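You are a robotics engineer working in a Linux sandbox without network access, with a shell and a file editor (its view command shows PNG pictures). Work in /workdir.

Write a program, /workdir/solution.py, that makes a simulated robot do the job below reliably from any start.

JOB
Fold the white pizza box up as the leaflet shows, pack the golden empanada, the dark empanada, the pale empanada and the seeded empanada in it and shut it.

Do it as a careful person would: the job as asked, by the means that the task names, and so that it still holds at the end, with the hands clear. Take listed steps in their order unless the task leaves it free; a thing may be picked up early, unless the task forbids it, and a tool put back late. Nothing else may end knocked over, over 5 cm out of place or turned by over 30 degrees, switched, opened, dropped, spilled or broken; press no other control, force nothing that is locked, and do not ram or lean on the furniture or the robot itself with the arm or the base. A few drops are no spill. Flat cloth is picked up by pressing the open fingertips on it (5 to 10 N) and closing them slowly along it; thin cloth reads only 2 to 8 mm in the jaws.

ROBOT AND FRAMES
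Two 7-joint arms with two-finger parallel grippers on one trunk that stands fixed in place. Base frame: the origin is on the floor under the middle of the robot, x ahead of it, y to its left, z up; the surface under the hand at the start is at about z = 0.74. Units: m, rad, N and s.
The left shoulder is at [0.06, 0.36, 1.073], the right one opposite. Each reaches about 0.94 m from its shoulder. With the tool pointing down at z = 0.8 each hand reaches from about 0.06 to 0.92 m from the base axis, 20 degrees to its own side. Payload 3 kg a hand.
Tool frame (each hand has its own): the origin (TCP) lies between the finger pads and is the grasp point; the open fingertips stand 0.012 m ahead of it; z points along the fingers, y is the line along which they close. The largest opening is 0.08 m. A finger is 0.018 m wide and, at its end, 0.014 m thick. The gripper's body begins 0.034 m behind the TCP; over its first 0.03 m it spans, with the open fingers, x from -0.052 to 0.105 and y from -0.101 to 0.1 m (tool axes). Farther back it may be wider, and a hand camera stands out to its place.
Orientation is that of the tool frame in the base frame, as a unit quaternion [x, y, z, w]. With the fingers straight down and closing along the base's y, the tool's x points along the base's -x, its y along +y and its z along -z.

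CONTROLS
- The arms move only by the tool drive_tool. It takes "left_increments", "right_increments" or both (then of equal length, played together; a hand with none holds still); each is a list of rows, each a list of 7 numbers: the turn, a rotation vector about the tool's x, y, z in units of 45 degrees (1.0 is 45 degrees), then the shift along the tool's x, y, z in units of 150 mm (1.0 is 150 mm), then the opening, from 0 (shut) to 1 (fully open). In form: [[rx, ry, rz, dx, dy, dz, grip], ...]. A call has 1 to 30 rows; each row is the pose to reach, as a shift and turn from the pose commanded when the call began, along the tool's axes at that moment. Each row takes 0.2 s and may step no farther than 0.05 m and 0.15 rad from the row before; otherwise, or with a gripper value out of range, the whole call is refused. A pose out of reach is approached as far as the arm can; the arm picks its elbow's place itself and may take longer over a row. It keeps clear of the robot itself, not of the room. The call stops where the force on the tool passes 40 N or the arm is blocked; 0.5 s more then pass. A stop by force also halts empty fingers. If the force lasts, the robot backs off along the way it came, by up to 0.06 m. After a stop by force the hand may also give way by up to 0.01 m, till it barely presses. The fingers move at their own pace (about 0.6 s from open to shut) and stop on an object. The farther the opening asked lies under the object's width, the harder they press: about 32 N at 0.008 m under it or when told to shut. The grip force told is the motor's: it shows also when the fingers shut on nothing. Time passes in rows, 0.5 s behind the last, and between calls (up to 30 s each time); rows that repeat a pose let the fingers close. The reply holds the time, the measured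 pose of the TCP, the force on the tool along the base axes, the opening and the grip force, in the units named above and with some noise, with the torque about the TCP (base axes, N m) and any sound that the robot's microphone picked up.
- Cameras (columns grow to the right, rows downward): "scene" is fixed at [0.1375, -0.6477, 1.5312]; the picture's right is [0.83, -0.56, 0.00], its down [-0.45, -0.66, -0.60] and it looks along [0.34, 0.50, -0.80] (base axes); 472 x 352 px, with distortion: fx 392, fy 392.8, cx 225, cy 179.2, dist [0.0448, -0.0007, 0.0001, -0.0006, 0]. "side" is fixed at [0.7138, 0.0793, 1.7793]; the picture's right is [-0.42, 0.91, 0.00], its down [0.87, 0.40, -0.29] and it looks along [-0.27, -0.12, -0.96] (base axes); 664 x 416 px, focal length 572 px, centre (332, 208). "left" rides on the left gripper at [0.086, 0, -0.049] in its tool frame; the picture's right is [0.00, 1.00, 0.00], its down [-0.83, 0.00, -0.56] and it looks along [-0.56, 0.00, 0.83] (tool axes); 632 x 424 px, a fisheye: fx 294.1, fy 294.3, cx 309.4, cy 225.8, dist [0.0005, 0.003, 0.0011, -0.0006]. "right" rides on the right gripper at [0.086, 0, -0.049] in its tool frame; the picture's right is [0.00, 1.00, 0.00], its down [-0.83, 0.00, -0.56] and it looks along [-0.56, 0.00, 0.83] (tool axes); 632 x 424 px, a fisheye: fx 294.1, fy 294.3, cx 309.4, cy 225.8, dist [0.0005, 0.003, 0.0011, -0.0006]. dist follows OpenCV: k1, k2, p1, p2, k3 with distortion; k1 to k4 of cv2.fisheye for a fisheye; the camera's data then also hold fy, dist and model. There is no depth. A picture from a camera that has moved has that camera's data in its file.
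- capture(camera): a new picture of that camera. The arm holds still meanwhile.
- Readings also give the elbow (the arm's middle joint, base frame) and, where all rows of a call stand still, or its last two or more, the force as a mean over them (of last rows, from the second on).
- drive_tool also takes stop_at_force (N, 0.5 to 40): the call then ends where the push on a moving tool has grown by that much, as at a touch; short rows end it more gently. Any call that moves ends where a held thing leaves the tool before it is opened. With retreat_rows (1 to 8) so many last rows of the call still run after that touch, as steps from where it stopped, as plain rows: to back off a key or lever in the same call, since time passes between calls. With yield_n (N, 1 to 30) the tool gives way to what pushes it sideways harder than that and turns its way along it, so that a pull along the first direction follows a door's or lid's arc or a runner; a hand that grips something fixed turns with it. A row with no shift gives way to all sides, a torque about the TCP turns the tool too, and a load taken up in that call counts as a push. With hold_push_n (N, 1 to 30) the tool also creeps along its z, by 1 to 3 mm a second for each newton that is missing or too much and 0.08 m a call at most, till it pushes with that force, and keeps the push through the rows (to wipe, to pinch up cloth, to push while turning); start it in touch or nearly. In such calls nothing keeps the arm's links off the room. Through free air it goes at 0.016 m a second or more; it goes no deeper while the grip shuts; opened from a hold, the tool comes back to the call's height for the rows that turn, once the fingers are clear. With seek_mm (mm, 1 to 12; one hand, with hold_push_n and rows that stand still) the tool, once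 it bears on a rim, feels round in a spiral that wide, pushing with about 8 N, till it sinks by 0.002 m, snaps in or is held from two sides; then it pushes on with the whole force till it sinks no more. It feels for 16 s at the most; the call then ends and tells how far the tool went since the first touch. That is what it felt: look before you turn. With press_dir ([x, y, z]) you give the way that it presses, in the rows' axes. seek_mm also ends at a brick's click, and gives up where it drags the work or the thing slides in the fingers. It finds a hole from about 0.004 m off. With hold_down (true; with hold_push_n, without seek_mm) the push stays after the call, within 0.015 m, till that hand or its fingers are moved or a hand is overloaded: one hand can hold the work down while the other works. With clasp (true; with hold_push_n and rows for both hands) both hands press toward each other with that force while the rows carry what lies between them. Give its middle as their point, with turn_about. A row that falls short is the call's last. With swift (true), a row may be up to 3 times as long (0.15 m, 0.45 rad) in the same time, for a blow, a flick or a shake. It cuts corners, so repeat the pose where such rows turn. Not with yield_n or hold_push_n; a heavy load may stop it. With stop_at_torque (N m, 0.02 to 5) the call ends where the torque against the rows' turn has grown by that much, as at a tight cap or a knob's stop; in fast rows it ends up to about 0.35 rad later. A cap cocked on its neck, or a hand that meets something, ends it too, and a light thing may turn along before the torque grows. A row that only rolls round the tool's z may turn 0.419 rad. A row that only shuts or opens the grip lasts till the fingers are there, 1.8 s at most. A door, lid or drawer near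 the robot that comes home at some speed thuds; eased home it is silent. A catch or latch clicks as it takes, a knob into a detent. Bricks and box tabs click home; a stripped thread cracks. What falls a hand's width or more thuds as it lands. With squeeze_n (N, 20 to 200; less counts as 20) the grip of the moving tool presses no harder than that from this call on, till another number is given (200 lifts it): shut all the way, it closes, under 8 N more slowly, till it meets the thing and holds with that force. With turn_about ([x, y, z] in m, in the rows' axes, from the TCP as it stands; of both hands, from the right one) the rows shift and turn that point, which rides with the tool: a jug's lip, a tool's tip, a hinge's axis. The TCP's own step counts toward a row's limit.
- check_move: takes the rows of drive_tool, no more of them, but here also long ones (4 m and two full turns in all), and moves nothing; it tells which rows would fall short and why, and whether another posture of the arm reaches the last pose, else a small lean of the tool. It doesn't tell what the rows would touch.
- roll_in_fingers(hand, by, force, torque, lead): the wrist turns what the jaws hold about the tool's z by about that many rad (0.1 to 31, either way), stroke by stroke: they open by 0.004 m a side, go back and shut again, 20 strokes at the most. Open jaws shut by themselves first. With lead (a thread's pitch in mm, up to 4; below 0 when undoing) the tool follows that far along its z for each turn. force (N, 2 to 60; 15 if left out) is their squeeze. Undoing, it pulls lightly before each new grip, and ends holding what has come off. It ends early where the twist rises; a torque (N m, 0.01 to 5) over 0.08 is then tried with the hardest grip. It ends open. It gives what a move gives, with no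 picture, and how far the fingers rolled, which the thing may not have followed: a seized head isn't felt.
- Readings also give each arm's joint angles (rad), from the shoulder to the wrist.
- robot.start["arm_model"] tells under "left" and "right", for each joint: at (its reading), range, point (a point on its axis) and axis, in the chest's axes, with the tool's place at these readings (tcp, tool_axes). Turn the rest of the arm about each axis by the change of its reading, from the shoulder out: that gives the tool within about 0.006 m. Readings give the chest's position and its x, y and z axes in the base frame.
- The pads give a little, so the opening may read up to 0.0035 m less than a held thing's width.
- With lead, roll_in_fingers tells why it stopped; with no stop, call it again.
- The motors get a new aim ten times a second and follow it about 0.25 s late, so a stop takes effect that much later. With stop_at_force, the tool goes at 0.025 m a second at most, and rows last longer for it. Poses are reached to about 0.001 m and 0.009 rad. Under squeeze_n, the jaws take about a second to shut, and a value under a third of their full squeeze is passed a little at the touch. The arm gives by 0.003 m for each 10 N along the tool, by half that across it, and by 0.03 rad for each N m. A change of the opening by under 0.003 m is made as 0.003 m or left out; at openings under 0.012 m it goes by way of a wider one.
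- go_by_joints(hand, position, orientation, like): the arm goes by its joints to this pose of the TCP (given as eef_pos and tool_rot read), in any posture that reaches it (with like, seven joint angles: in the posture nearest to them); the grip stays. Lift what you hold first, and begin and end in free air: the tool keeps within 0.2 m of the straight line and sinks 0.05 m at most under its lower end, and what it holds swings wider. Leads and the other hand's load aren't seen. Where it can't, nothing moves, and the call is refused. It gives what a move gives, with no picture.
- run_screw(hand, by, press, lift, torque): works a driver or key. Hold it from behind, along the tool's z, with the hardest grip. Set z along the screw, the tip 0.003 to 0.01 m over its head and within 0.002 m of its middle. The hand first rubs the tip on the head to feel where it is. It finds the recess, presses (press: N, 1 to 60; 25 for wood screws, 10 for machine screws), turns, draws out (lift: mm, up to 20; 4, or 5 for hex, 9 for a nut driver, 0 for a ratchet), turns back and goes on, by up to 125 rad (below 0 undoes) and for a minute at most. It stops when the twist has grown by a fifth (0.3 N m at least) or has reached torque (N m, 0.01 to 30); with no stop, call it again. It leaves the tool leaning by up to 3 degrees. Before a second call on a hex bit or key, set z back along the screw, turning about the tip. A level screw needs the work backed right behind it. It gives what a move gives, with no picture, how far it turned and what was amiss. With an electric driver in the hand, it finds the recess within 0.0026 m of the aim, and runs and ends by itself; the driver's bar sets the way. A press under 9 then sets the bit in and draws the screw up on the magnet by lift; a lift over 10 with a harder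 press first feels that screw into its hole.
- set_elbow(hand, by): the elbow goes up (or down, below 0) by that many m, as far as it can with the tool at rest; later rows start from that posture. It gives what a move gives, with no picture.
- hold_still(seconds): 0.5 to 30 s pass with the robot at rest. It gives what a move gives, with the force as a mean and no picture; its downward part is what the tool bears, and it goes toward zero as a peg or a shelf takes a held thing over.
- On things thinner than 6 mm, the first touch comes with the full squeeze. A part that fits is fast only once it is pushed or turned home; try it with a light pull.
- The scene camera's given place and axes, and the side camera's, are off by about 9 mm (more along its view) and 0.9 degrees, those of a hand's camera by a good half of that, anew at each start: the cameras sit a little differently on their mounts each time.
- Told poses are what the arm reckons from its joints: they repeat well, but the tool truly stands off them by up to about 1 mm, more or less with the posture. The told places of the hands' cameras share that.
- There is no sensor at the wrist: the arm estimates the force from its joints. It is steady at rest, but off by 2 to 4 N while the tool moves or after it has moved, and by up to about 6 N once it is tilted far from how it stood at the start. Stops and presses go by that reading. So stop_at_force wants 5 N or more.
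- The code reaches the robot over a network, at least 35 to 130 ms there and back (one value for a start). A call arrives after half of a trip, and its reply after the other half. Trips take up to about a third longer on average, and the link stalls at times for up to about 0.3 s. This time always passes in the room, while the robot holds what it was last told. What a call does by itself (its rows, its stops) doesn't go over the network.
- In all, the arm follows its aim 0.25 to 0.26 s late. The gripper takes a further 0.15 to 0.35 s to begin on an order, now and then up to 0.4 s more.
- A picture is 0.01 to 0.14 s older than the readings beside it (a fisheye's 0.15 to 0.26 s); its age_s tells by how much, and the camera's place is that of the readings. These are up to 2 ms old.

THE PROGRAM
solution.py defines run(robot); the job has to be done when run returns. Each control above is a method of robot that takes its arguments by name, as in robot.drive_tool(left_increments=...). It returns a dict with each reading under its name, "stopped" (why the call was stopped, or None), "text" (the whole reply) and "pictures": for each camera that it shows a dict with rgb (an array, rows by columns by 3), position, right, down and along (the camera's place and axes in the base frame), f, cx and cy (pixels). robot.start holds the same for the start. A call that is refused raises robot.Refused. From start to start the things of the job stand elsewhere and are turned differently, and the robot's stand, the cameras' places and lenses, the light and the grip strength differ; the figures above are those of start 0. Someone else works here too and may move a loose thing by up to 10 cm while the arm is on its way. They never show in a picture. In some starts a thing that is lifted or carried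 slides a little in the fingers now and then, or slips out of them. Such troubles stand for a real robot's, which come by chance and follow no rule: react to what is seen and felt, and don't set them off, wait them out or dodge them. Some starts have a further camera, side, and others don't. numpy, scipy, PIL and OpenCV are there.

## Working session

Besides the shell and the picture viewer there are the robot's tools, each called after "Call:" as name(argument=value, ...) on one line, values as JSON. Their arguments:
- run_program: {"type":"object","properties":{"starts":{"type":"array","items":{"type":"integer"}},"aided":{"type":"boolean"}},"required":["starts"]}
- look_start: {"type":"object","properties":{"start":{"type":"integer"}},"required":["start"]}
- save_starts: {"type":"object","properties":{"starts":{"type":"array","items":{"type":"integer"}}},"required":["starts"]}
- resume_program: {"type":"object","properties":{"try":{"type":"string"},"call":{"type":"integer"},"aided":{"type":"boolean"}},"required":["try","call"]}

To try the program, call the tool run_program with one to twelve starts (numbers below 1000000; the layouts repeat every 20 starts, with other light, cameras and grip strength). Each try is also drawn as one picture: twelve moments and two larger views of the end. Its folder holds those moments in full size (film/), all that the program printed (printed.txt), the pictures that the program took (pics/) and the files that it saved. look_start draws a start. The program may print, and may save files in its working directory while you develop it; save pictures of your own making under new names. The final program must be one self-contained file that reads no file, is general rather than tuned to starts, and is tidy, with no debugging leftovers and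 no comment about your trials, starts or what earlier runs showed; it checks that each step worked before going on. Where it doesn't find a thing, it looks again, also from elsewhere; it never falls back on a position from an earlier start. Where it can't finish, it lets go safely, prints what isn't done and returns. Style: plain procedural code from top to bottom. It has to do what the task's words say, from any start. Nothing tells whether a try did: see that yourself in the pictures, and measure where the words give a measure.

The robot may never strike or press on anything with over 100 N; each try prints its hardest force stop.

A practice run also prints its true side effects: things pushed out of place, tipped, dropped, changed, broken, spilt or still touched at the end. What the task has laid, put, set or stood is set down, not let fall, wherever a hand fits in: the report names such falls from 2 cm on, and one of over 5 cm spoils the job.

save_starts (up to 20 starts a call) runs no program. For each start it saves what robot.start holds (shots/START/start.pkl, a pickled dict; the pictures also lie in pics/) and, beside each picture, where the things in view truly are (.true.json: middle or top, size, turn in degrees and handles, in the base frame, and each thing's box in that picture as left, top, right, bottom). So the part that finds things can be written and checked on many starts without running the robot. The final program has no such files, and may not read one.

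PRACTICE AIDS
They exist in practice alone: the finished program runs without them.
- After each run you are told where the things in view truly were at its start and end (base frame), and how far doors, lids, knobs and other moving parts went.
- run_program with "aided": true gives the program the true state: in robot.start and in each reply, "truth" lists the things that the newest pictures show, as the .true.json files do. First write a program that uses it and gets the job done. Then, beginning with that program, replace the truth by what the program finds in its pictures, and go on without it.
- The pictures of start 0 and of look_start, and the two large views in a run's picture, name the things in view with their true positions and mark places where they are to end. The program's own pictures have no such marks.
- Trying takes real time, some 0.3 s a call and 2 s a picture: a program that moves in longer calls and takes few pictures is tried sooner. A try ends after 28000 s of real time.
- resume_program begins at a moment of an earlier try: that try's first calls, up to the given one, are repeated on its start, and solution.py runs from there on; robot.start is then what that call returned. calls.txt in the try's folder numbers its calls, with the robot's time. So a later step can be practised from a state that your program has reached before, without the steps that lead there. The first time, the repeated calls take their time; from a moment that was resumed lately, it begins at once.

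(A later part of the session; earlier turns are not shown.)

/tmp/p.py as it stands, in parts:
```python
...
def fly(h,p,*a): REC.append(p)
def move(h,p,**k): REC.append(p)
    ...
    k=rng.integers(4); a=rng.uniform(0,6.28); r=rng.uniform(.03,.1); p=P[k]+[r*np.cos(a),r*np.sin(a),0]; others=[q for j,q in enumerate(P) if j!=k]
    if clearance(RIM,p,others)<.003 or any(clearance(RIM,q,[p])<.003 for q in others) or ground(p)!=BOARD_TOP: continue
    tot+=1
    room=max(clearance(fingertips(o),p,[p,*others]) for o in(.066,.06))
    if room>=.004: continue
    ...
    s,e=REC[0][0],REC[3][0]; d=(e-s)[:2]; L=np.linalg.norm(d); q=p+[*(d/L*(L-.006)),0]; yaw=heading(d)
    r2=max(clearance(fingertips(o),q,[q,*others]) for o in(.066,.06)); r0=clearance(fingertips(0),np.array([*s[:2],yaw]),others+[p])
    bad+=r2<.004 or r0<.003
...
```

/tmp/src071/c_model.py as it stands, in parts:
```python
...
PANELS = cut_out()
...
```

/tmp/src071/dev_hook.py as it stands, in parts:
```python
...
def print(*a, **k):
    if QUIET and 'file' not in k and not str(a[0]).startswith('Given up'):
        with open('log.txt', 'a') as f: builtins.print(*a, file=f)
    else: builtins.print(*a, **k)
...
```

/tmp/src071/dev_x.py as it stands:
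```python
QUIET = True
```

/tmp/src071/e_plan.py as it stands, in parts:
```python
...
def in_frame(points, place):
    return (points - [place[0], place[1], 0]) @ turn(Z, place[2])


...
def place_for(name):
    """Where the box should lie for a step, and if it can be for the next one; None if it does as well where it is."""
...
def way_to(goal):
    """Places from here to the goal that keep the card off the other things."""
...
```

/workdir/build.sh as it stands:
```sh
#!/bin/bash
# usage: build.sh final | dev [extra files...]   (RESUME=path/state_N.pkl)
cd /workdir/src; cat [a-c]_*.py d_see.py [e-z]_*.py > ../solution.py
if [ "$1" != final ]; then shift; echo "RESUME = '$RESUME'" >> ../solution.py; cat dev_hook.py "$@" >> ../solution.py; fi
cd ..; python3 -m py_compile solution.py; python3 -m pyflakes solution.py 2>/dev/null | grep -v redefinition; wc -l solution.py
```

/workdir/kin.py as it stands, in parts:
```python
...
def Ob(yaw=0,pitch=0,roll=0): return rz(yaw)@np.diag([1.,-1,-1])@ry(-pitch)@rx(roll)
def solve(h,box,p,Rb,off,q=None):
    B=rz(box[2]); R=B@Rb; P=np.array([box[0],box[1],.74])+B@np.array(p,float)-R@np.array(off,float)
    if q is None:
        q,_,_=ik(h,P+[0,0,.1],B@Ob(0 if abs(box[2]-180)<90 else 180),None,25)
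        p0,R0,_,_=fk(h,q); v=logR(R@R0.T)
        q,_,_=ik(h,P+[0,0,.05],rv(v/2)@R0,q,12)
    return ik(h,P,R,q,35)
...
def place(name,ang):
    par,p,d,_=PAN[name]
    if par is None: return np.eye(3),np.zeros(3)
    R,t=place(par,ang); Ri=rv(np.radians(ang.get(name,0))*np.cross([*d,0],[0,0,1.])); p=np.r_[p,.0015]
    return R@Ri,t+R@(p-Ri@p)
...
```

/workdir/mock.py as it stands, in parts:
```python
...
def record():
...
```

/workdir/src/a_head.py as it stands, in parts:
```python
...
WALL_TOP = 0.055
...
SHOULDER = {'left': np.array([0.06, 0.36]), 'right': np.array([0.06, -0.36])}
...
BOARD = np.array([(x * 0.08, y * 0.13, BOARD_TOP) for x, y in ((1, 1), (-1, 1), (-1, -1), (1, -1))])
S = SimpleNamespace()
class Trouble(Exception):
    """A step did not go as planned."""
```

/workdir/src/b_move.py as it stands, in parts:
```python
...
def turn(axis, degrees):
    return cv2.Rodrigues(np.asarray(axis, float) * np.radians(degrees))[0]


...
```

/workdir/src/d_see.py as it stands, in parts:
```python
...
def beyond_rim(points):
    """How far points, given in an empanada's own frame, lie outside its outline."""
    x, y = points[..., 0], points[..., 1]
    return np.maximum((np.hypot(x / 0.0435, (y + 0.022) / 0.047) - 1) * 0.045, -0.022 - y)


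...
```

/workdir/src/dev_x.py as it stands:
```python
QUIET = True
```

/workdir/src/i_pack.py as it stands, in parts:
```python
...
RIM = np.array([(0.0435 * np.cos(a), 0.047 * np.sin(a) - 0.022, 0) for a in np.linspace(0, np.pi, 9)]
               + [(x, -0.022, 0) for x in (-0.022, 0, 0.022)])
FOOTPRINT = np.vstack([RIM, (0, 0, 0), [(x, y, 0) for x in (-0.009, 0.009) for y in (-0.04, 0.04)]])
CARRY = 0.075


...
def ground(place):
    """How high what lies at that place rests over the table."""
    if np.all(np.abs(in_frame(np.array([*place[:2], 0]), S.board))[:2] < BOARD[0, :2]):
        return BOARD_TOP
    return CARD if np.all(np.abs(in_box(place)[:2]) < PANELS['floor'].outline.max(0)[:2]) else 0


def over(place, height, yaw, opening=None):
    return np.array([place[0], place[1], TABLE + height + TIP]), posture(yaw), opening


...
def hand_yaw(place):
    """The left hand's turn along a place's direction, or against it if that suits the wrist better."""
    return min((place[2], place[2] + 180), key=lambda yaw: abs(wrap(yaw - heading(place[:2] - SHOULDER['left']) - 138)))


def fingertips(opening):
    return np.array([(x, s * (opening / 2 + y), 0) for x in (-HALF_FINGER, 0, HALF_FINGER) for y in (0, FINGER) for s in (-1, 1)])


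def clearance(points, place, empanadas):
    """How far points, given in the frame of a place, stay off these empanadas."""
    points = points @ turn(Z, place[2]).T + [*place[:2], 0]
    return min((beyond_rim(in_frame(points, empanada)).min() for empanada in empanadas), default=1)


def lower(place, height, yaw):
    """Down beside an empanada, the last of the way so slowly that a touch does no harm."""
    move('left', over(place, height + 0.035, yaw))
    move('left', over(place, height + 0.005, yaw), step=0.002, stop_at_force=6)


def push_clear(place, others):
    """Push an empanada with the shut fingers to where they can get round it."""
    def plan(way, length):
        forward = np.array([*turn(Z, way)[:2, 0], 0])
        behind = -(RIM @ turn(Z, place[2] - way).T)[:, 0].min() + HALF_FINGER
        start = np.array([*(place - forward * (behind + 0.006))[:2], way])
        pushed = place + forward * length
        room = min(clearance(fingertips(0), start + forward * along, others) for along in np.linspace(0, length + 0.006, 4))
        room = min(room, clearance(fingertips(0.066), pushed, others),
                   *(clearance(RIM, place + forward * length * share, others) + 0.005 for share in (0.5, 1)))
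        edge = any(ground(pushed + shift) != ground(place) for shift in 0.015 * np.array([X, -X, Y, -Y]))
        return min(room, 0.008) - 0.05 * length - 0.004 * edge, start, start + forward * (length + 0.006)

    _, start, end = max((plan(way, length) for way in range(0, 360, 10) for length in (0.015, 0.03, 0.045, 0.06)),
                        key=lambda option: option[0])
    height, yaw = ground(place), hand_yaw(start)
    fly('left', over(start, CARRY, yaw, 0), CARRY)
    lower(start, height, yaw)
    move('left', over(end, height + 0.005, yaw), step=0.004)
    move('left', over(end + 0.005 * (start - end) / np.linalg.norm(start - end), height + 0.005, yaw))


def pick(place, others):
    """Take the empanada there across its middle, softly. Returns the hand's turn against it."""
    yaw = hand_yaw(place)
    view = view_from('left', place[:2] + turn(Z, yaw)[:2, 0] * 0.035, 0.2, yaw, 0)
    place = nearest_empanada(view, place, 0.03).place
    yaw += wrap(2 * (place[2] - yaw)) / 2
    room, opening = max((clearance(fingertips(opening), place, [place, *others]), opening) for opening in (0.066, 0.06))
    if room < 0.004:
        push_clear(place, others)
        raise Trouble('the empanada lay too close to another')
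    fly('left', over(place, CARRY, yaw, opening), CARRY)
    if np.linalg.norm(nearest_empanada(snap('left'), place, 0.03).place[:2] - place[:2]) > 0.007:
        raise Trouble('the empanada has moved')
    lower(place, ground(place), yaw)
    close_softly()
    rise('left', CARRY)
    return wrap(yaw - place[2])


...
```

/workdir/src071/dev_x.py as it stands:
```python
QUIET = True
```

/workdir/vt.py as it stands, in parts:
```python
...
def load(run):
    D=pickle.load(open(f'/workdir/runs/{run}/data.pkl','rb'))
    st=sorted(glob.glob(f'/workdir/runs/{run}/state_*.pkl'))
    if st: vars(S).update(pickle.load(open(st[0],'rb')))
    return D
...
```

```bash
cd /workdir; python3 - <<'E'
def sub(f,a,b,n=1):
    s=open('src/'+f).read(); assert s.count(a)==n,(f,a,s.count(a)); open('src/'+f,'w').write(s.replace(a,b))
sub('i_pack.py','''def clearance(points, place, empanadas):
    """How far points, given in the frame of a place, stay off these empanadas."""
    points = points @ turn(Z, place[2]).T + [*place[:2], 0]
    return min((beyond_rim(in_frame(points, empanada)).min() for empanada in empanadas), default=1)
''','''def clearance(points, place, empanadas, height):
    """How far points, given in the frame of a place, stay off these empanadas and off what else stands above that height."""
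    points = points @ turn(Z, place[2]).T + [*place[:2], 0]
    gaps = [beyond_rim(in_frame(points, empanada)) for empanada in empanadas]
    gaps += [(np.abs(in_frame(points, middle)) - corner)[:, :2].max(1)
             for middle, corner in ((S.box, BOX_CORNER), (S.board, BOARD[0])) if corner[2] > height]
    return np.min(gaps)
''')
sub('i_pack.py',"CARRY = 0.075\n","BOX_CORNER = np.array([0.1015, 0.0916, WALL_TOP])\nCARRY = 0.075\n")
sub('i_pack.py',"PANELS['floor'].outline.max(0)[:2]","BOX_CORNER[:2]")
sub('i_pack.py','''        room = min(clearance(fingertips(0), start + forward * along, others) for along in np.linspace(0, length + 0.006, 4))
        room = min(room, clearance(fingertips(0.066), pushed, others),
                   *(clearance(RIM, place + forward * length * share, others) + 0.005 for share in (0.5, 1)))
        edge = any(ground(pushed + shift) != ground(place) for shift in 0.015 * np.array([X, -X, Y, -Y]))
        return min(room, 0.008) - 0.05 * length - 0.004 * edge, start, start + forward * (length + 0.006)

    _, start, end = max((plan(way, length) for way in range(0, 360, 10) for length in (0.015, 0.03, 0.045, 0.06)),
                        key=lambda option: option[0])
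    height, yaw = ground(place), hand_yaw(start)
    fly('left', over(start, CARRY, yaw, 0), CARRY)
    lower(start, height, yaw)
    move('left', over(end, height + 0.005, yaw), step=0.004)
    move('left', over(end + 0.005 * (start - end) / np.linalg.norm(start - end), height + 0.005, yaw))
''','''        end = start + forward * (length + 0.006)
        room = min(0.008, clearance(fingertips(0.066), pushed, others, height),
                   *(clearance(fingertips(0), spot, others, height) for spot in np.linspace(start, end, 4)),
                   *(clearance(RIM, spot, others, height) + 0.005 for spot in np.linspace(place, pushed, 3)[1:]))
        on_edge = any(ground(pushed + shift) != height for shift in 0.02 * np.array([X, -X, Y, -Y]))
        return room - 0.05 * length - 0.004 * on_edge, start, end, end - forward * 0.005

    height = ground(place)
    _, start, *stops = max((plan(way, length) for way in range(0, 360, 10) for length in (0.015, 0.03, 0.045, 0.06)),
                           key=lambda option: option[0])
    yaw = hand_yaw(start)
    fly('left', over(start, CARRY, yaw, 0), CARRY)
    lower(start, height, yaw)
    for stop in stops:
        move('left', over(stop, height + 0.005, yaw), step=0.004)
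''')
sub('i_pack.py','''    room, opening = max((clearance(fingertips(opening), place, [place, *others]), opening) for opening in (0.066, 0.06))
    if room < 0.004:
        push_clear(place, others)
        raise Trouble('the empanada lay too close to another')
    fly('left', over(place, CARRY, yaw, opening), CARRY)
''','''    openings = [opening for opening in (0.066, 0.06) if clearance(fingertips(opening), place, others, ground(place)) > 0.004]
    if not openings:
        push_clear(place, others)
        raise Trouble('the empanada had to be pushed clear first')
    fly('left', over(place, CARRY, yaw, openings[0]), CARRY)
''')
E
sed -i 's/clearance(RIM,p,others)/clearance(RIM,p,others,.014)/; s/clearance(RIM,q,\[p\])/clearance(RIM,q,[p],.014)/; s/\[p,\*others\])/others,.014)/; s/\[q,\*others\])/others,.014)/; s/others+\[p\])/others+[p],.014)/' /tmp/p.py; python3 /tmp/p.py
cat > /tmp/k.py <<'E'
import sys; sys.path.insert(0,'/workdir')
from kin import *
for box in [(.442,-.261,178),(.46,-.35,184),(.411,-.233,160),(.40,-.30,150),(.42,-.37,180),(.42,-.37,166),(.42,-.29,186),(.44,-.17,190),(.35,-.25,180),(.54,-.07,154),(.6,-.1,160)]:
    o=[]
    for z in (.13,.032):
        q,e,m=solve('left',box,(.1015,0,z),Ob(-90),(0,0,.012)); o.append(f'e{e*1000:.1f} m{m.min():.2f}j{m.argmin()+1}')
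    print(box,o,q)
E
python3 /tmp/k.py
cat > /tmp/m.py <<'E'
exec(open('/workdir/mock.py').read().split("if __name__")[0])
R=record(); L=pickle.load(open('lay.pkl','rb'))
for k in sorted(L):
    l=L[k]; S.box=l['box'].copy(); S.leaflet=l['leaflet']; S.board=l['board']; S.table_edge=l['edge']; line=f'{k:2d} '
    for st,(A,P) in R.items():
        S.angles=dict(A); g=place_for(st)
        if g is not None:
            if A['near wall']>60:
                room=min(np.linalg.norm(p[:2]+(turn(Z,p[2])@PANELS['near wall'].crease)[:2]-SHOULDER['right']) for p in way_to(g))
                line+=f' {st}:{room:.3f}'+('L' if room<=.32 else '')
            S.box=g
    print(line)
E
python3 /tmp/m.py
```

```text
8 3 51
4 7 36
14 3 51
4 7 21
583 120 4 0.07971549034118652
(0.442, -0.261, 178) ['e0.0 m1.11j2', 'e0.0 m0.92j2'] [ 0.978  0.805  0.186  1.658 -0.209  0.697 -0.337]
(0.46, -0.35, 184) ['e0.0 m0.75j2', 'e0.0 m0.58j2'] [ 1.107  1.143  0.119  1.004 -0.129  1.001 -0.274]
(0.411, -0.233, 160) ['e0.0 m1.06j4', 'e0.0 m1.07j2'] [ 0.933  0.658  0.205  1.945 -0.236  0.561 -0.623]
(0.4, -0.3, 150) ['e0.0 m1.16j2', 'e0.0 m0.97j2'] [ 0.995  0.76   0.197  1.748 -0.223  0.656 -0.779]
(0.42, -0.37, 180) ['e0.0 m0.77j2', 'e0.0 m0.60j2'] [ 1.156  1.131  0.125  1.029 -0.136  0.99  -0.286]
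(0.42, -0.37, 166) ['e0.0 m0.87j2', 'e0.0 m0.70j2'] [ 1.114  1.032  0.148  1.218 -0.162  0.903 -0.524]
(0.42, -0.29, 186) ['e0.0 m1.02j2', 'e0.0 m0.84j2'] [ 1.055  0.89   0.172  1.494 -0.192  0.775 -0.164]
(0.44, -0.17, 190) ['e0.0 m1.07j4', 'e0.0 m1.07j2'] [ 0.895  0.66   0.2    1.941 -0.231  0.562 -0.146]
(0.35, -0.25, 180) ['e0.0 m1.17j4', 'e0.0 m1.01j2'] [ 1.065  0.713  0.211  1.841 -0.241  0.612 -0.146]
(0.54, -0.07, 154) ['e0.0 m0.80j4', 'e0.0 m0.83j4'] [ 0.592  0.522  0.17   2.203 -0.203  0.431 -1.1  ]
(0.6, -0.1, 160) ['e0.0 m1.07j4', 'e0.0 m1.07j2'] [ 0.589  0.657  0.171  1.941 -0.197  0.559 -1.027]
 0  far wall:0.386 near ears:0.372 near wing:0.374 lid:0.435
 1  near ears:0.342 front:0.340 near wing:0.340 lid:0.435
 2  near ears:0.369 front:0.341 near wing:0.341 lid:0.435
 3  far wall:0.399 near ears:0.380 near wing:0.380 lid:0.435
 4  near ears:0.379 near wing:0.380 lid:0.435
 5  near ears:0.380 near wing:0.380 lid:0.435
 6  near ears:0.347 far ears:0.346 near wing:0.346 lid:0.423
 7  near ears:0.375 near wing:0.375 lid:0.435
 8  near ears:0.380 near wing:0.380 lid:0.439
 9  near ears:0.380 front:0.330 near wing:0.330 lid:0.439
10  near ears:0.380 front:0.325 near wing:0.325 lid:0.429
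11  near ears:0.376 front:0.321 near wing:0.321 lid:0.407
12  near ears:0.306L far ears:0.301L front:0.294L near wing:0.304L lid:0.357
13  near ears:0.375 front:0.341 near wing:0.341 lid:0.435
14  near ears:0.380 front:0.331 near wing:0.331 lid:0.425
15  near ears:0.346 front:0.331 near wing:0.331 lid:0.439
16  near ears:0.360 front:0.341 near wing:0.341 lid:0.435
17  near ears:0.380 near wing:0.380 lid:0.435
18  near ears:0.380 near wing:0.380 lid:0.435
19  near ears:0.348 front:0.334 near wing:0.334 lid:0.403
```

```bash
cd /workdir; ./build.sh dev dev_x.py
```

```text
1507 solution.py
```

Call:
run_program(starts=[32,37,36,21,34,42,43,44,45,47,48,59], aided=true)

```text
start 32: the program ran to its end; ended at 1426 s after 795 calls; force stops 0; side effects: baked empanada was dropped, not set down; seeded empanada was let fall 7 cm into its place; picture: runs/072_start32/film.png
truly, at the start (base frame, m): white pizza box middle [0.387, -0.203, 0.741], turned -177.0 degrees; golden empanada middle [0.463, 0.184, 0.767], turned -44.0 degrees; white pizza box inside top [0.387, -0.204, 0.743], turned -177.0 degrees; dark empanada middle [0.413, 0.122, 0.767], turned -37.0 degrees; pale empanada middle [0.556, 0.105, 0.767], turned -35.0 degrees; seeded empanada middle [0.503, 0.045, 0.767], turned -42.0 degrees; white pizza box back wall middle [0.394, -0.32, 0.741], turned to -0.0 degrees (shut 90.0, open 0.0); white pizza box left side middle [0.514, -0.196, 0.741], turned to 0.0 degrees (shut 90.0, open 0.0); white pizza box left back ear middle [0.52, -0.312, 0.741], turned to 0.0 degrees (shut 90.0, open 0.0); white pizza box lid middle [0.4, -0.432, 0.741], turned to 0.0 degrees (shut 90.0, open 0.0); white pizza box front wall middle [0.381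, -0.086, 0.741], turned to -0.0 degrees (shut 90.0, open 0.0); white pizza box left lid wing middle [0.517, -0.429, 0.741], turned to 0.0 degrees (shut 90.0, open 0.0); white pizza box left front ear middle [0.508, -0.078, 0.741], turned to -0.0 degrees (shut 90.0, open 0.0); white pizza box right side middle [0.26, -0.21, 0.741], turned to 0.0 degrees (shut 90.0, open 0.0); white pizza box right back ear middle [0.267, -0.326, 0.741], turned to 0.0 degrees (shut 90.0, open 0.0); serving board middle [0.481, 0.113, 0.747], turned -130.0 degrees
truly, at the end (base frame, m): white pizza box middle [0.457, -0.153, 0.741], turned -176.0 degrees; golden empanada middle [0.503, -0.188, 0.756], turned 178.0 degrees; white pizza box inside top [0.457, -0.155, 0.743], turned -176.0 degrees; dark empanada middle [0.415, -0.195, 0.756], turned 4.0 degrees; pale empanada middle [0.499, -0.12, 0.756], turned -179.0 degrees; seeded empanada middle [0.453, -0.003, 0.753], turned -29.0 degrees; white pizza box lid flap middle [0.478, -0.424, 0.886], turned to 75.3 degrees (shut 90.0, open 0.0); white pizza box right lid wing middle [0.376, -0.358, 0.836], turned to 90.8 degrees (shut 90.0, open 0.0); white pizza box lid middle [0.473, -0.359, 0.818], turned to -0.4 degrees (shut 90.0, open 0.0); white pizza box left lid wing middle [0.569, -0.343, 0.836], turned to 90.5 degrees (shut 90.0, open 0.0); serving board middle [0.482, 0.111, 0.747], turned -130.0 degrees; white pizza box back wall middle [0.466, -0.266, 0.756], turned to 34.0 degrees (shut 90.0, open 0.0); white pizza box right back ear middle [0.391, -0.249, 0.767], turned to 85.3 degrees (shut 90.0, open 0.0); white pizza box left back ear middle [0.538, -0.238, 0.767], turned to 84.7 degrees (shut 90.0, open 0.0)
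truly, parts that move: white pizza box back wall turns from 90 (shut) to 0 (open) degrees: -0 at the start, -0.2 to 34.5 on the way, 34 at the end; white pizza box left side turns from 90 (shut) to 0 (open) degrees: 0 at the start, 0 to 146.5 on the way, 89.1 at the end; white pizza box left back ear turns from 90 (shut) to 0 (open) degrees: 0 at the start, -27.9 to 148 on the way, 84.7 at the end; white pizza box lid turns from 90 (shut) to 0 (open) degrees: 0 at the start, -1.7 to 8.7 on the way, -0.4 at the end; white pizza box front wall turns from 90 (shut) to 0 (open) degrees: -0 at the start, -0 to 90.7 on the way, 89.5 at the end; white pizza box left lid wing turns from 90 (shut) to 0 (open) degrees: 0 at the start, 0 to 154.1 on the way, 90.5 at the end; white pizza box left front ear turns from 90 (shut) to 0 (open) degrees: -0 at the start, -27.9 to 143 on the way, 89.6 at the end; white pizza box right side turns from 90 (shut) to 0 (open) degrees: 0 at the start, 0 to 146.5 on the way, 89.7 at the end
Given up, as the empanadas do not get into the box. Not done: packing, shutting the lid.

start 37: the program ran to its end; ended at 948 s after 502 calls; force stops 1, the hardest at 40 N; side effects: none; picture: runs/072_start37/film.png
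truly, at the start (base frame, m): white pizza box middle [0.524, -0.198, 0.741], turned -164.0 degrees; golden empanada middle [0.46, 0.299, 0.767], turned -23.0 degrees; white pizza box inside top [0.525, -0.2, 0.743], turned -164.0 degrees; dark empanada middle [0.436, 0.223, 0.767], turned -16.0 degrees; pale empanada middle [0.575, 0.257, 0.767], turned -14.0 degrees; seeded empanada middle [0.547, 0.183, 0.767], turned -21.0 degrees; serving board middle [0.503, 0.238, 0.747], turned -109.0 degrees; white pizza box front wall middle [0.491, -0.086, 0.741], turned to -0.0 degrees (shut 90.0, open 0.0); white pizza box right side middle [0.402, -0.234, 0.741], turned to 0.0 degrees (shut 90.0, open 0.0); white pizza box wall top middle [0.483, -0.058, 0.741], turned to -0.0 degrees (shut 90.0, open 0.0); white pizza box back wall middle [0.557, -0.311, 0.741], turned to -0.0 degrees (shut 90.0, open 0.0); white pizza box left side middle [0.646, -0.163, 0.741], turned to 0.0 degrees (shut 90.0, open 0.0); white pizza box right front ear middle [0.369, -0.121, 0.741], turned to -0.0 degrees (shut 90.0, open 0.0); white pizza box inner wall middle [0.476, -0.031, 0.741], turned to -0.0 degrees (shut 90.0, open 0.0); white pizza box left front ear middle [0.613, -0.05, 0.741], turned to -0.0 degrees (shut 90.0, open 0.0); white pizza box right back ear middle [0.435, -0.346, 0.741], turned to 0.0 degrees (shut 90.0, open 0.0)
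truly, at the end (base frame, m): white pizza box middle [0.502, -0.084, 0.741], turned -176.0 degrees; golden empanada middle [0.46, 0.299, 0.767], turned -23.0 degrees; white pizza box inside top [0.502, -0.086, 0.743], turned -176.0 degrees; dark empanada middle [0.436, 0.223, 0.767], turned -16.0 degrees; pale empanada middle [0.575, 0.257, 0.767], turned -14.0 degrees; seeded empanada middle [0.547, 0.183, 0.767], turned -21.0 degrees; white pizza box lid flap middle [0.521, -0.383, 0.836], turned to 75.4 degrees (shut 90.0, open 0.0); serving board middle [0.503, 0.238, 0.747], turned -109.0 degrees; white pizza box right lid wing middle [0.419, -0.307, 0.803], turned to 90.7 degrees (shut 90.0, open 0.0); white pizza box lid middle [0.516, -0.306, 0.783], turned to 12.2 degrees (shut 90.0, open 0.0); white pizza box left lid wing middle [0.612, -0.295, 0.803], turned to 90.1 degrees (shut 90.0, open 0.0); white pizza box wall top middle [0.496, 0.005, 0.793], turned to 82.6 degrees (shut 90.0, open 0.0)
truly, parts that move: white pizza box front wall turns from 90 (shut) to 0 (open) degrees: -0 at the start, -5.4 to 91.6 on the way, 89.5 at the end; white pizza box right side turns from 90 (shut) to 0 (open) degrees: 0 at the start, 0 to 148 on the way, 90.4 at the end; white pizza box wall top turns from 90 (shut) to 0 (open) degrees: -0 at the start, -0 to 97.1 on the way, 82.6 at the end; white pizza box back wall turns from 90 (shut) to 0 (open) degrees: -0 at the start, -2.6 to 9.8 on the way, 9.8 at the end; white pizza box left side turns from 90 (shut) to 0 (open) degrees: 0 at the start, 0 to 147.5 on the way, 88.9 at the end; white pizza box right front ear turns from 90 (shut) to 0 (open) degrees: -0 at the start, -33.3 to 143.1 on the way, 89.6 at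 the end; white pizza box inner wall turns from 90 (shut) to 0 (open) degrees: -0 at the start, -0 to 103.8 on the way, 96.6 at the end; white pizza box left front ear turns from 90 (shut) to 0 (open) degrees: -0 at the start, -30.7 to 141.1 on the way, 89.6 at the end
Given up, as the box is not to be found. Not done: back wall, packing, shutting the lid.

start 36: the program ran to its end; ended at 1186 s after 629 calls; force stops 0; side effects: none; picture: runs/072_start36/film.png
truly, at the start (base frame, m): white pizza box middle [0.476, -0.249, 0.741], turned 154.0 degrees; golden empanada middle [0.727, 0.209, 0.767], turned -131.0 degrees; white pizza box inside top [0.475, -0.251, 0.743], turned 154.0 degrees; dark empanada middle [0.662, 0.256, 0.767], turned -124.0 degrees; pale empanada middle [0.653, 0.113, 0.767], turned -122.0 degrees; seeded empanada middle [0.59, 0.162, 0.767], turned -129.0 degrees; white pizza box left front ear middle [0.642, -0.2, 0.741], turned to -0.0 degrees (shut 90.0, open 0.0); white pizza box left side middle [0.59, -0.306, 0.741], turned to 0.0 degrees (shut 90.0, open 0.0); white pizza box front wall middle [0.528, -0.144, 0.741], turned to -0.0 degrees (shut 90.0, open 0.0); white pizza box wall top middle [0.541, -0.118, 0.741], turned to -0.0 degrees (shut 90.0, open 0.0); leaflet middle [0.878, -0.288, 0.873], turned -78.0 degrees; serving board middle [0.656, 0.187, 0.747], turned 143.0 degrees; white pizza box inner wall middle [0.553, -0.093, 0.741], turned to -0.0 degrees (shut 90.0, open 0.0); white pizza box left back ear middle [0.538, -0.41, 0.741], turned to 0.0 degrees (shut 90.0, open 0.0); white pizza box back wall middle [0.424, -0.354, 0.741], turned to -0.0 degrees (shut 90.0, open 0.0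); white pizza box right front ear middle [0.414, -0.088, 0.741], turned to -0.0 degrees (shut 90.0, open 0.0)
truly, at the end (base frame, m): white pizza box middle [0.504, -0.087, 0.741], turned -176.0 degrees; golden empanada middle [0.553, -0.122, 0.756], turned -175.0 degrees; white pizza box inside top [0.504, -0.089, 0.743], turned -176.0 degrees; dark empanada middle [0.458, -0.127, 0.756], turned 4.0 degrees; pale empanada middle [0.549, -0.054, 0.756], turned -178.0 degrees; seeded empanada middle [0.455, -0.059, 0.756], turned 0.0 degrees; white pizza box lid middle [0.504, -0.094, 0.791], turned to 93.6 degrees (shut 90.0, open 0.0); white pizza box wall top middle [0.498, 0.001, 0.793], turned to 79.9 degrees (shut 90.0, open 0.0); white pizza box right lid wing middle [0.408, -0.097, 0.771], turned to 91.3 degrees (shut 90.0, open 0.0); white pizza box right side middle [0.403, -0.094, 0.767], turned to 90.4 degrees (shut 90.0, open 0.0); white pizza box right front ear middle [0.426, -0.004, 0.767], turned to 89.6 degrees (shut 90.0, open 0.0); white pizza box right back ear middle [0.437, -0.18, 0.767], turned to 89.5 degrees (shut 90.0, open 0.0); white pizza box lid flap middle [0.499, -0.007, 0.768], turned to 86.2 degrees (shut 90.0, open 0.0); white pizza box inner wall middle [0.499, -0.003, 0.769], turned to 99.1 degrees (shut 90.0, open 0.0); white pizza box front wall middle [0.498, 0.004, 0.767], turned to 89.5 degrees (shut 90.0, open 0.0); white pizza box back wall middle [0.51, -0.18, 0.767], turned to 87.6 degrees (shut 90.0, open 0.0)
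truly, parts that move: white pizza box left front ear turns from 90 (shut) to 0 (open) degrees: -0 at the start, -38 to 144.4 on the way, 89.6 at the end; white pizza box left side turns from 90 (shut) to 0 (open) degrees: 0 at the start, 0 to 149.2 on the way, 89.6 at the end; white pizza box front wall turns from 90 (shut) to 0 (open) degrees: -0 at the start, -0 to 90.8 on the way, 89.5 at the end; white pizza box wall top turns from 90 (shut) to 0 (open) degrees: -0 at the start, -0.3 to 97.8 on the way, 79.9 at the end; white pizza box inner wall turns from 90 (shut) to 0 (open) degrees: -0 at the start, -0.1 to 106.6 on the way, 99.1 at the end; white pizza box left back ear turns from 90 (shut) to 0 (open) degrees: 0 at the start, -37.9 to 149.7 on the way, 89.4 at the end; white pizza box back wall turns from 90 (shut) to 0 (open) degrees: -0 at the start, -0.6 to 90.5 on the way, 87.6 at the end; white pizza box right front ear turns from 90 (shut) to 0 (open) degrees: -0 at the start, -27.9 to 143 on the way, 89.6 at the end

start 21: the program ran to its end; ended at 1219 s after 665 calls; force stops 0; side effects: none; picture: runs/072_start21/film.png
truly, at the start (base frame, m): white pizza box middle [0.455, -0.273, 0.741], turned 171.0 degrees; golden empanada middle [0.431, 0.119, 0.767], turned 117.0 degrees; white pizza box inside top [0.455, -0.275, 0.743], turned 171.0 degrees; dark empanada middle [0.499, 0.161, 0.767], turned 124.0 degrees; pale empanada middle [0.37, 0.224, 0.767], turned 126.0 degrees; seeded empanada middle [0.439, 0.263, 0.767], turned 119.0 degrees; white pizza box left front ear middle [0.598, -0.176, 0.741], turned to -0.0 degrees (shut 90.0, open 0.0); white pizza box front wall middle [0.473, -0.157, 0.741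], turned to -0.0 degrees (shut 90.0, open 0.0); white pizza box wall top middle [0.477, -0.129, 0.741], turned to -0.0 degrees (shut 90.0, open 0.0); white pizza box left side middle [0.581, -0.292, 0.741], turned to 0.0 degrees (shut 90.0, open 0.0); serving board middle [0.438, 0.192, 0.747], turned 31.0 degrees; white pizza box inner wall middle [0.481, -0.101, 0.741], turned to -0.0 degrees (shut 90.0, open 0.0); leaflet middle [0.791, -0.179, 0.873], turned -92.0 degrees; white pizza box right front ear middle [0.347, -0.138, 0.741], turned to -0.0 degrees (shut 90.0, open 0.0); white pizza box left back ear middle [0.564, -0.408, 0.741], turned to 0.0 degrees (shut 90.0, open 0.0); white pizza box back wall middle [0.438, -0.389, 0.741], turned to -0.0 degrees (shut 90.0, open 0.0)
truly, at the end (base frame, m): white pizza box middle [0.503, -0.08, 0.741], turned -176.0 degrees; golden empanada middle [0.552, -0.115, 0.756], turned -180.0 degrees; white pizza box inside top [0.504, -0.082, 0.743], turned -176.0 degrees; dark empanada middle [0.46, -0.12, 0.756], turned 3.0 degrees; pale empanada middle [0.548, -0.047, 0.756], turned -174.0 degrees; seeded empanada middle [0.458, -0.052, 0.756], turned 3.0 degrees; white pizza box lid middle [0.504, -0.087, 0.789], turned to 94.5 degrees (shut 90.0, open 0.0); white pizza box wall top middle [0.498, 0.008, 0.793], turned to 80.4 degrees (shut 90.0, open 0.0); serving board middle [0.438, 0.192, 0.747], turned 31.0 degrees; white pizza box right lid wing middle [0.407, -0.091, 0.769], turned to 91.1 degrees (shut 90.0, open 0.0); white pizza box right side middle [0.402, -0.087, 0.767], turned to 90.1 degrees (shut 90.0, open 0.0); white pizza box right back ear middle [0.437, -0.174, 0.767], turned to 89.5 degrees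 (shut 90.0, open 0.0); white pizza box inner wall middle [0.498, 0.004, 0.769], turned to 98.7 degrees (shut 90.0, open 0.0); white pizza box back wall middle [0.51, -0.173, 0.767], turned to 87.7 degrees (shut 90.0, open 0.0); white pizza box lid flap middle [0.498, 0.0, 0.765], turned to 85.3 degrees (shut 90.0, open 0.0); white pizza box front wall middle [0.497, 0.011, 0.767], turned to 89.5 degrees (shut 90.0, open 0.0)
truly, parts that move: white pizza box left front ear turns from 90 (shut) to 0 (open) degrees: -0 at the start, -30.9 to 140.9 on the way, 89.6 at the end; white pizza box front wall turns from 90 (shut) to 0 (open) degrees: -0 at the start, -0 to 91 on the way, 89.5 at the end; white pizza box wall top turns from 90 (shut) to 0 (open) degrees: -0 at the start, -0 to 98 on the way, 80.4 at the end; white pizza box left side turns from 90 (shut) to 0 (open) degrees: 0 at the start, 0 to 147.5 on the way, 89.6 at the end; white pizza box inner wall turns from 90 (shut) to 0 (open) degrees: -0 at the start, -0 to 110.3 on the way, 98.7 at the end; white pizza box right front ear turns from 90 (shut) to 0 (open) degrees: -0 at the start, -27.9 to 142.8 on the way, 89.6 at the end; white pizza box left back ear turns from 90 (shut) to 0 (open) degrees: 0 at the start, -30.9 to 149.6 on the way, 89.7 at the end; white pizza box back wall turns from 90 (shut) to 0 (open) degrees: -0 at the start, -0.4 to 90.5 on the way, 87.7 at the end

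start 34: the program ran to its end; ended at 1194 s after 622 calls; force stops 0; side effects: none; picture: runs/072_start34/film.png
truly, at the start (base frame, m): white pizza box middle [0.554, -0.168, 0.741], turned 161.0 degrees; golden empanada middle [0.417, 0.132, 0.767], turned 70.0 degrees; white pizza box inside top [0.553, -0.169, 0.743], turned 161.0 degrees; dark empanada middle [0.495, 0.112, 0.767], turned 77.0 degrees; pale empanada middle [0.451, 0.248, 0.767], turned 79.0 degrees; seeded empanada middle [0.528, 0.225, 0.767], turned 72.0 degrees; serving board middle [0.475, 0.178, 0.747], turned -16.0 degrees; white pizza box left back ear middle [0.637, -0.319, 0.741], turned to 0.0 degrees (shut 90.0, open 0.0); leaflet middle [0.848, -0.294, 0.873], turned -97.0 degrees; white pizza box left side middle [0.674, -0.208, 0.741], turned to 0.0 degrees (shut 90.0, open 0.0); white pizza box back wall middle [0.516, -0.279, 0.741], turned to -0.0 degrees (shut 90.0, open 0.0); white pizza box left lid wing middle [0.59, -0.426, 0.741], turned to 0.0 degrees (shut 90.0, open 0.0); white pizza box lid middle [0.481, -0.385, 0.741], turned to 0.0 degrees (shut 90.0, open 0.0); white pizza box left front ear middle [0.711, -0.097, 0.741], turned to -0.0 degrees (shut 90.0, open 0.0); white pizza box right front ear middle [0.471, -0.016, 0.741], turned to -0.0 degrees (shut 90.0, open 0.0); white pizza box front wall middle [0.591, -0.057, 0.741], turned to -0.0 degrees (shut 90.0, open 0.0)
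truly, at the end (base frame, m): white pizza box middle [0.493, -0.097, 0.741], turned -175.0 degrees; golden empanada middle [0.539, -0.131, 0.756], turned -176.0 degrees; white pizza box inside top [0.494, -0.098, 0.743], turned -175.0 degrees; dark empanada middle [0.451, -0.138, 0.756], turned 6.0 degrees; seeded empanada middle [0.445, -0.071, 0.756], turned 6.0 degrees; white pizza box lid middle [0.494, -0.103, 0.789], turned to 94.2 degrees (shut 90.0, open 0.0); white pizza box wall top middle [0.485, -0.008, 0.793], turned to 81.1 degrees (shut 90.0, open 0.0); white pizza box right lid wing middle [0.398, -0.11, 0.769], turned to 93.3 degrees (shut 90.0, open 0.0); white pizza box right side middle [0.393, -0.106, 0.767], turned to 91.4 degrees (shut 90.0, open 0.0); serving board middle [0.475, 0.178, 0.747], turned -16.0 degrees; white pizza box right front ear middle [0.414, -0.015, 0.766], turned to 89.6 degrees (shut 90.0, open 0.0); white pizza box right back ear middle [0.429, -0.191, 0.766], turned to 89.5 degrees (shut 90.0, open 0.0); white pizza box inner wall middle [0.486, -0.012, 0.768], turned to 98.0 degrees (shut 90.0, open 0.0); white pizza box lid flap middle [0.486, -0.017, 0.765], turned to 85.6 degrees (shut 90.0, open 0.0); white pizza box front wall middle [0.485, -0.005, 0.767], turned to 89.5 degrees (shut 90.0, open 0.0); white pizza box back wall middle [0.502, -0.189, 0.767], turned to 87.9 degrees (shut 90.0, open 0.0)
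truly, parts that move: white pizza box left back ear turns from 90 (shut) to 0 (open) degrees: 0 at the start, -30.2 to 148.1 on the way, 89.5 at the end; white pizza box left side turns from 90 (shut) to 0 (open) degrees: 0 at the start, 0 to 147.4 on the way, 89.6 at the end; white pizza box back wall turns from 90 (shut) to 0 (open) degrees: -0 at the start, -0.8 to 90.5 on the way, 87.9 at the end; white pizza box left lid wing turns from 90 (shut) to 0 (open) degrees: 0 at the start, 0 to 158.1 on the way, 90 at the end; white pizza box lid turns from 90 (shut) to 0 (open) degrees: 0 at the start, -1.6 to 94.2 on the way, 94.2 at the end; white pizza box left front ear turns from 90 (shut) to 0 (open) degrees: -0 at the start, -30.2 to 142 on the way, 89.6 at the end; white pizza box right front ear turns from 90 (shut) to 0 (open) degrees: -0 at the start, -46.9 to 144.4 on the way, 89.6 at the end; white pizza box front wall turns from 90 (shut) to 0 (open) degrees: -0 at the start, -0 to 90.8 on the way, 89.5 at the end

start 42: the program ran to its end; ended at 1133 s after 618 calls; force stops 0; side effects: none; picture: runs/072_start42/film.png
truly, at the start (base frame, m): white pizza box middle [0.474, -0.227, 0.741], turned 153.0 degrees; golden empanada middle [0.482, 0.18, 0.767], turned 109.0 degrees; white pizza box inside top [0.473, -0.228, 0.743], turned 153.0 degrees; dark empanada middle [0.555, 0.213, 0.767], turned 116.0 degrees; pale empanada middle [0.435, 0.292, 0.767], turned 118.0 degrees; seeded empanada middle [0.51, 0.322, 0.767], turned 111.0 degrees; white pizza box left front ear middle [0.64, -0.179, 0.741], turned to -0.0 degrees (shut 90.0, open 0.0); serving board middle [0.499, 0.252, 0.747], turned 23.0 degrees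; white pizza box front wall middle [0.527, -0.122, 0.741], turned to -0.0 degrees (shut 90.0, open 0.0); white pizza box wall top middle [0.54, -0.096, 0.741], turned to -0.0 degrees (shut 90.0, open 0.0); white pizza box inner wall middle [0.553, -0.071, 0.741], turned to -0.0 degrees (shut 90.0, open 0.0); white pizza box left side middle [0.587, -0.284, 0.741], turned to 0.0 degrees (shut 90.0, open 0.0); leaflet middle [0.826, -0.155, 0.873], turned -92.0 degrees; white pizza box right front ear middle [0.413, -0.064, 0.741], turned to -0.0 degrees (shut 90.0, open 0.0); white pizza box left back ear middle [0.534, -0.388, 0.741], turned to 0.0 degrees (shut 90.0, open 0.0); white pizza box right side middle [0.36, -0.169, 0.741], turned to 0.0 degrees (shut 90.0, open 0.0)
truly, at the end (base frame, m): white pizza box middle [0.502, -0.081, 0.741], turned -176.0 degrees; golden empanada middle [0.548, -0.115, 0.756], turned -178.0 degrees; white pizza box inside top [0.502, -0.082, 0.743], turned -176.0 degrees; dark empanada middle [0.46, -0.121, 0.756], turned 4.0 degrees; pale empanada middle [0.545, -0.047, 0.756], turned -174.0 degrees; seeded empanada middle [0.457, -0.054, 0.756], turned 3.0 degrees; white pizza box lid middle [0.503, -0.087, 0.789], turned to 94.1 degrees (shut 90.0, open 0.0); serving board middle [0.499, 0.252, 0.747], turned 23.0 degrees; white pizza box wall top middle [0.496, 0.007, 0.793], turned to 80.6 degrees (shut 90.0, open 0.0); white pizza box right lid wing middle [0.406, -0.092, 0.769], turned to 91.0 degrees (shut 90.0, open 0.0); white pizza box right side middle [0.401, -0.088, 0.767], turned to 90.6 degrees (shut 90.0, open 0.0); white pizza box right back ear middle [0.436, -0.174, 0.767], turned to 89.5 degrees (shut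 90.0, open 0.0); white pizza box inner wall middle [0.496, 0.004, 0.769], turned to 98.5 degrees (shut 90.0, open 0.0); white pizza box lid flap middle [0.496, -0.001, 0.765], turned to 85.7 degrees (shut 90.0, open 0.0); white pizza box back wall middle [0.509, -0.173, 0.767], turned to 88.1 degrees (shut 90.0, open 0.0); white pizza box front wall middle [0.496, 0.011, 0.767], turned to 89.5 degrees (shut 90.0, open 0.0)
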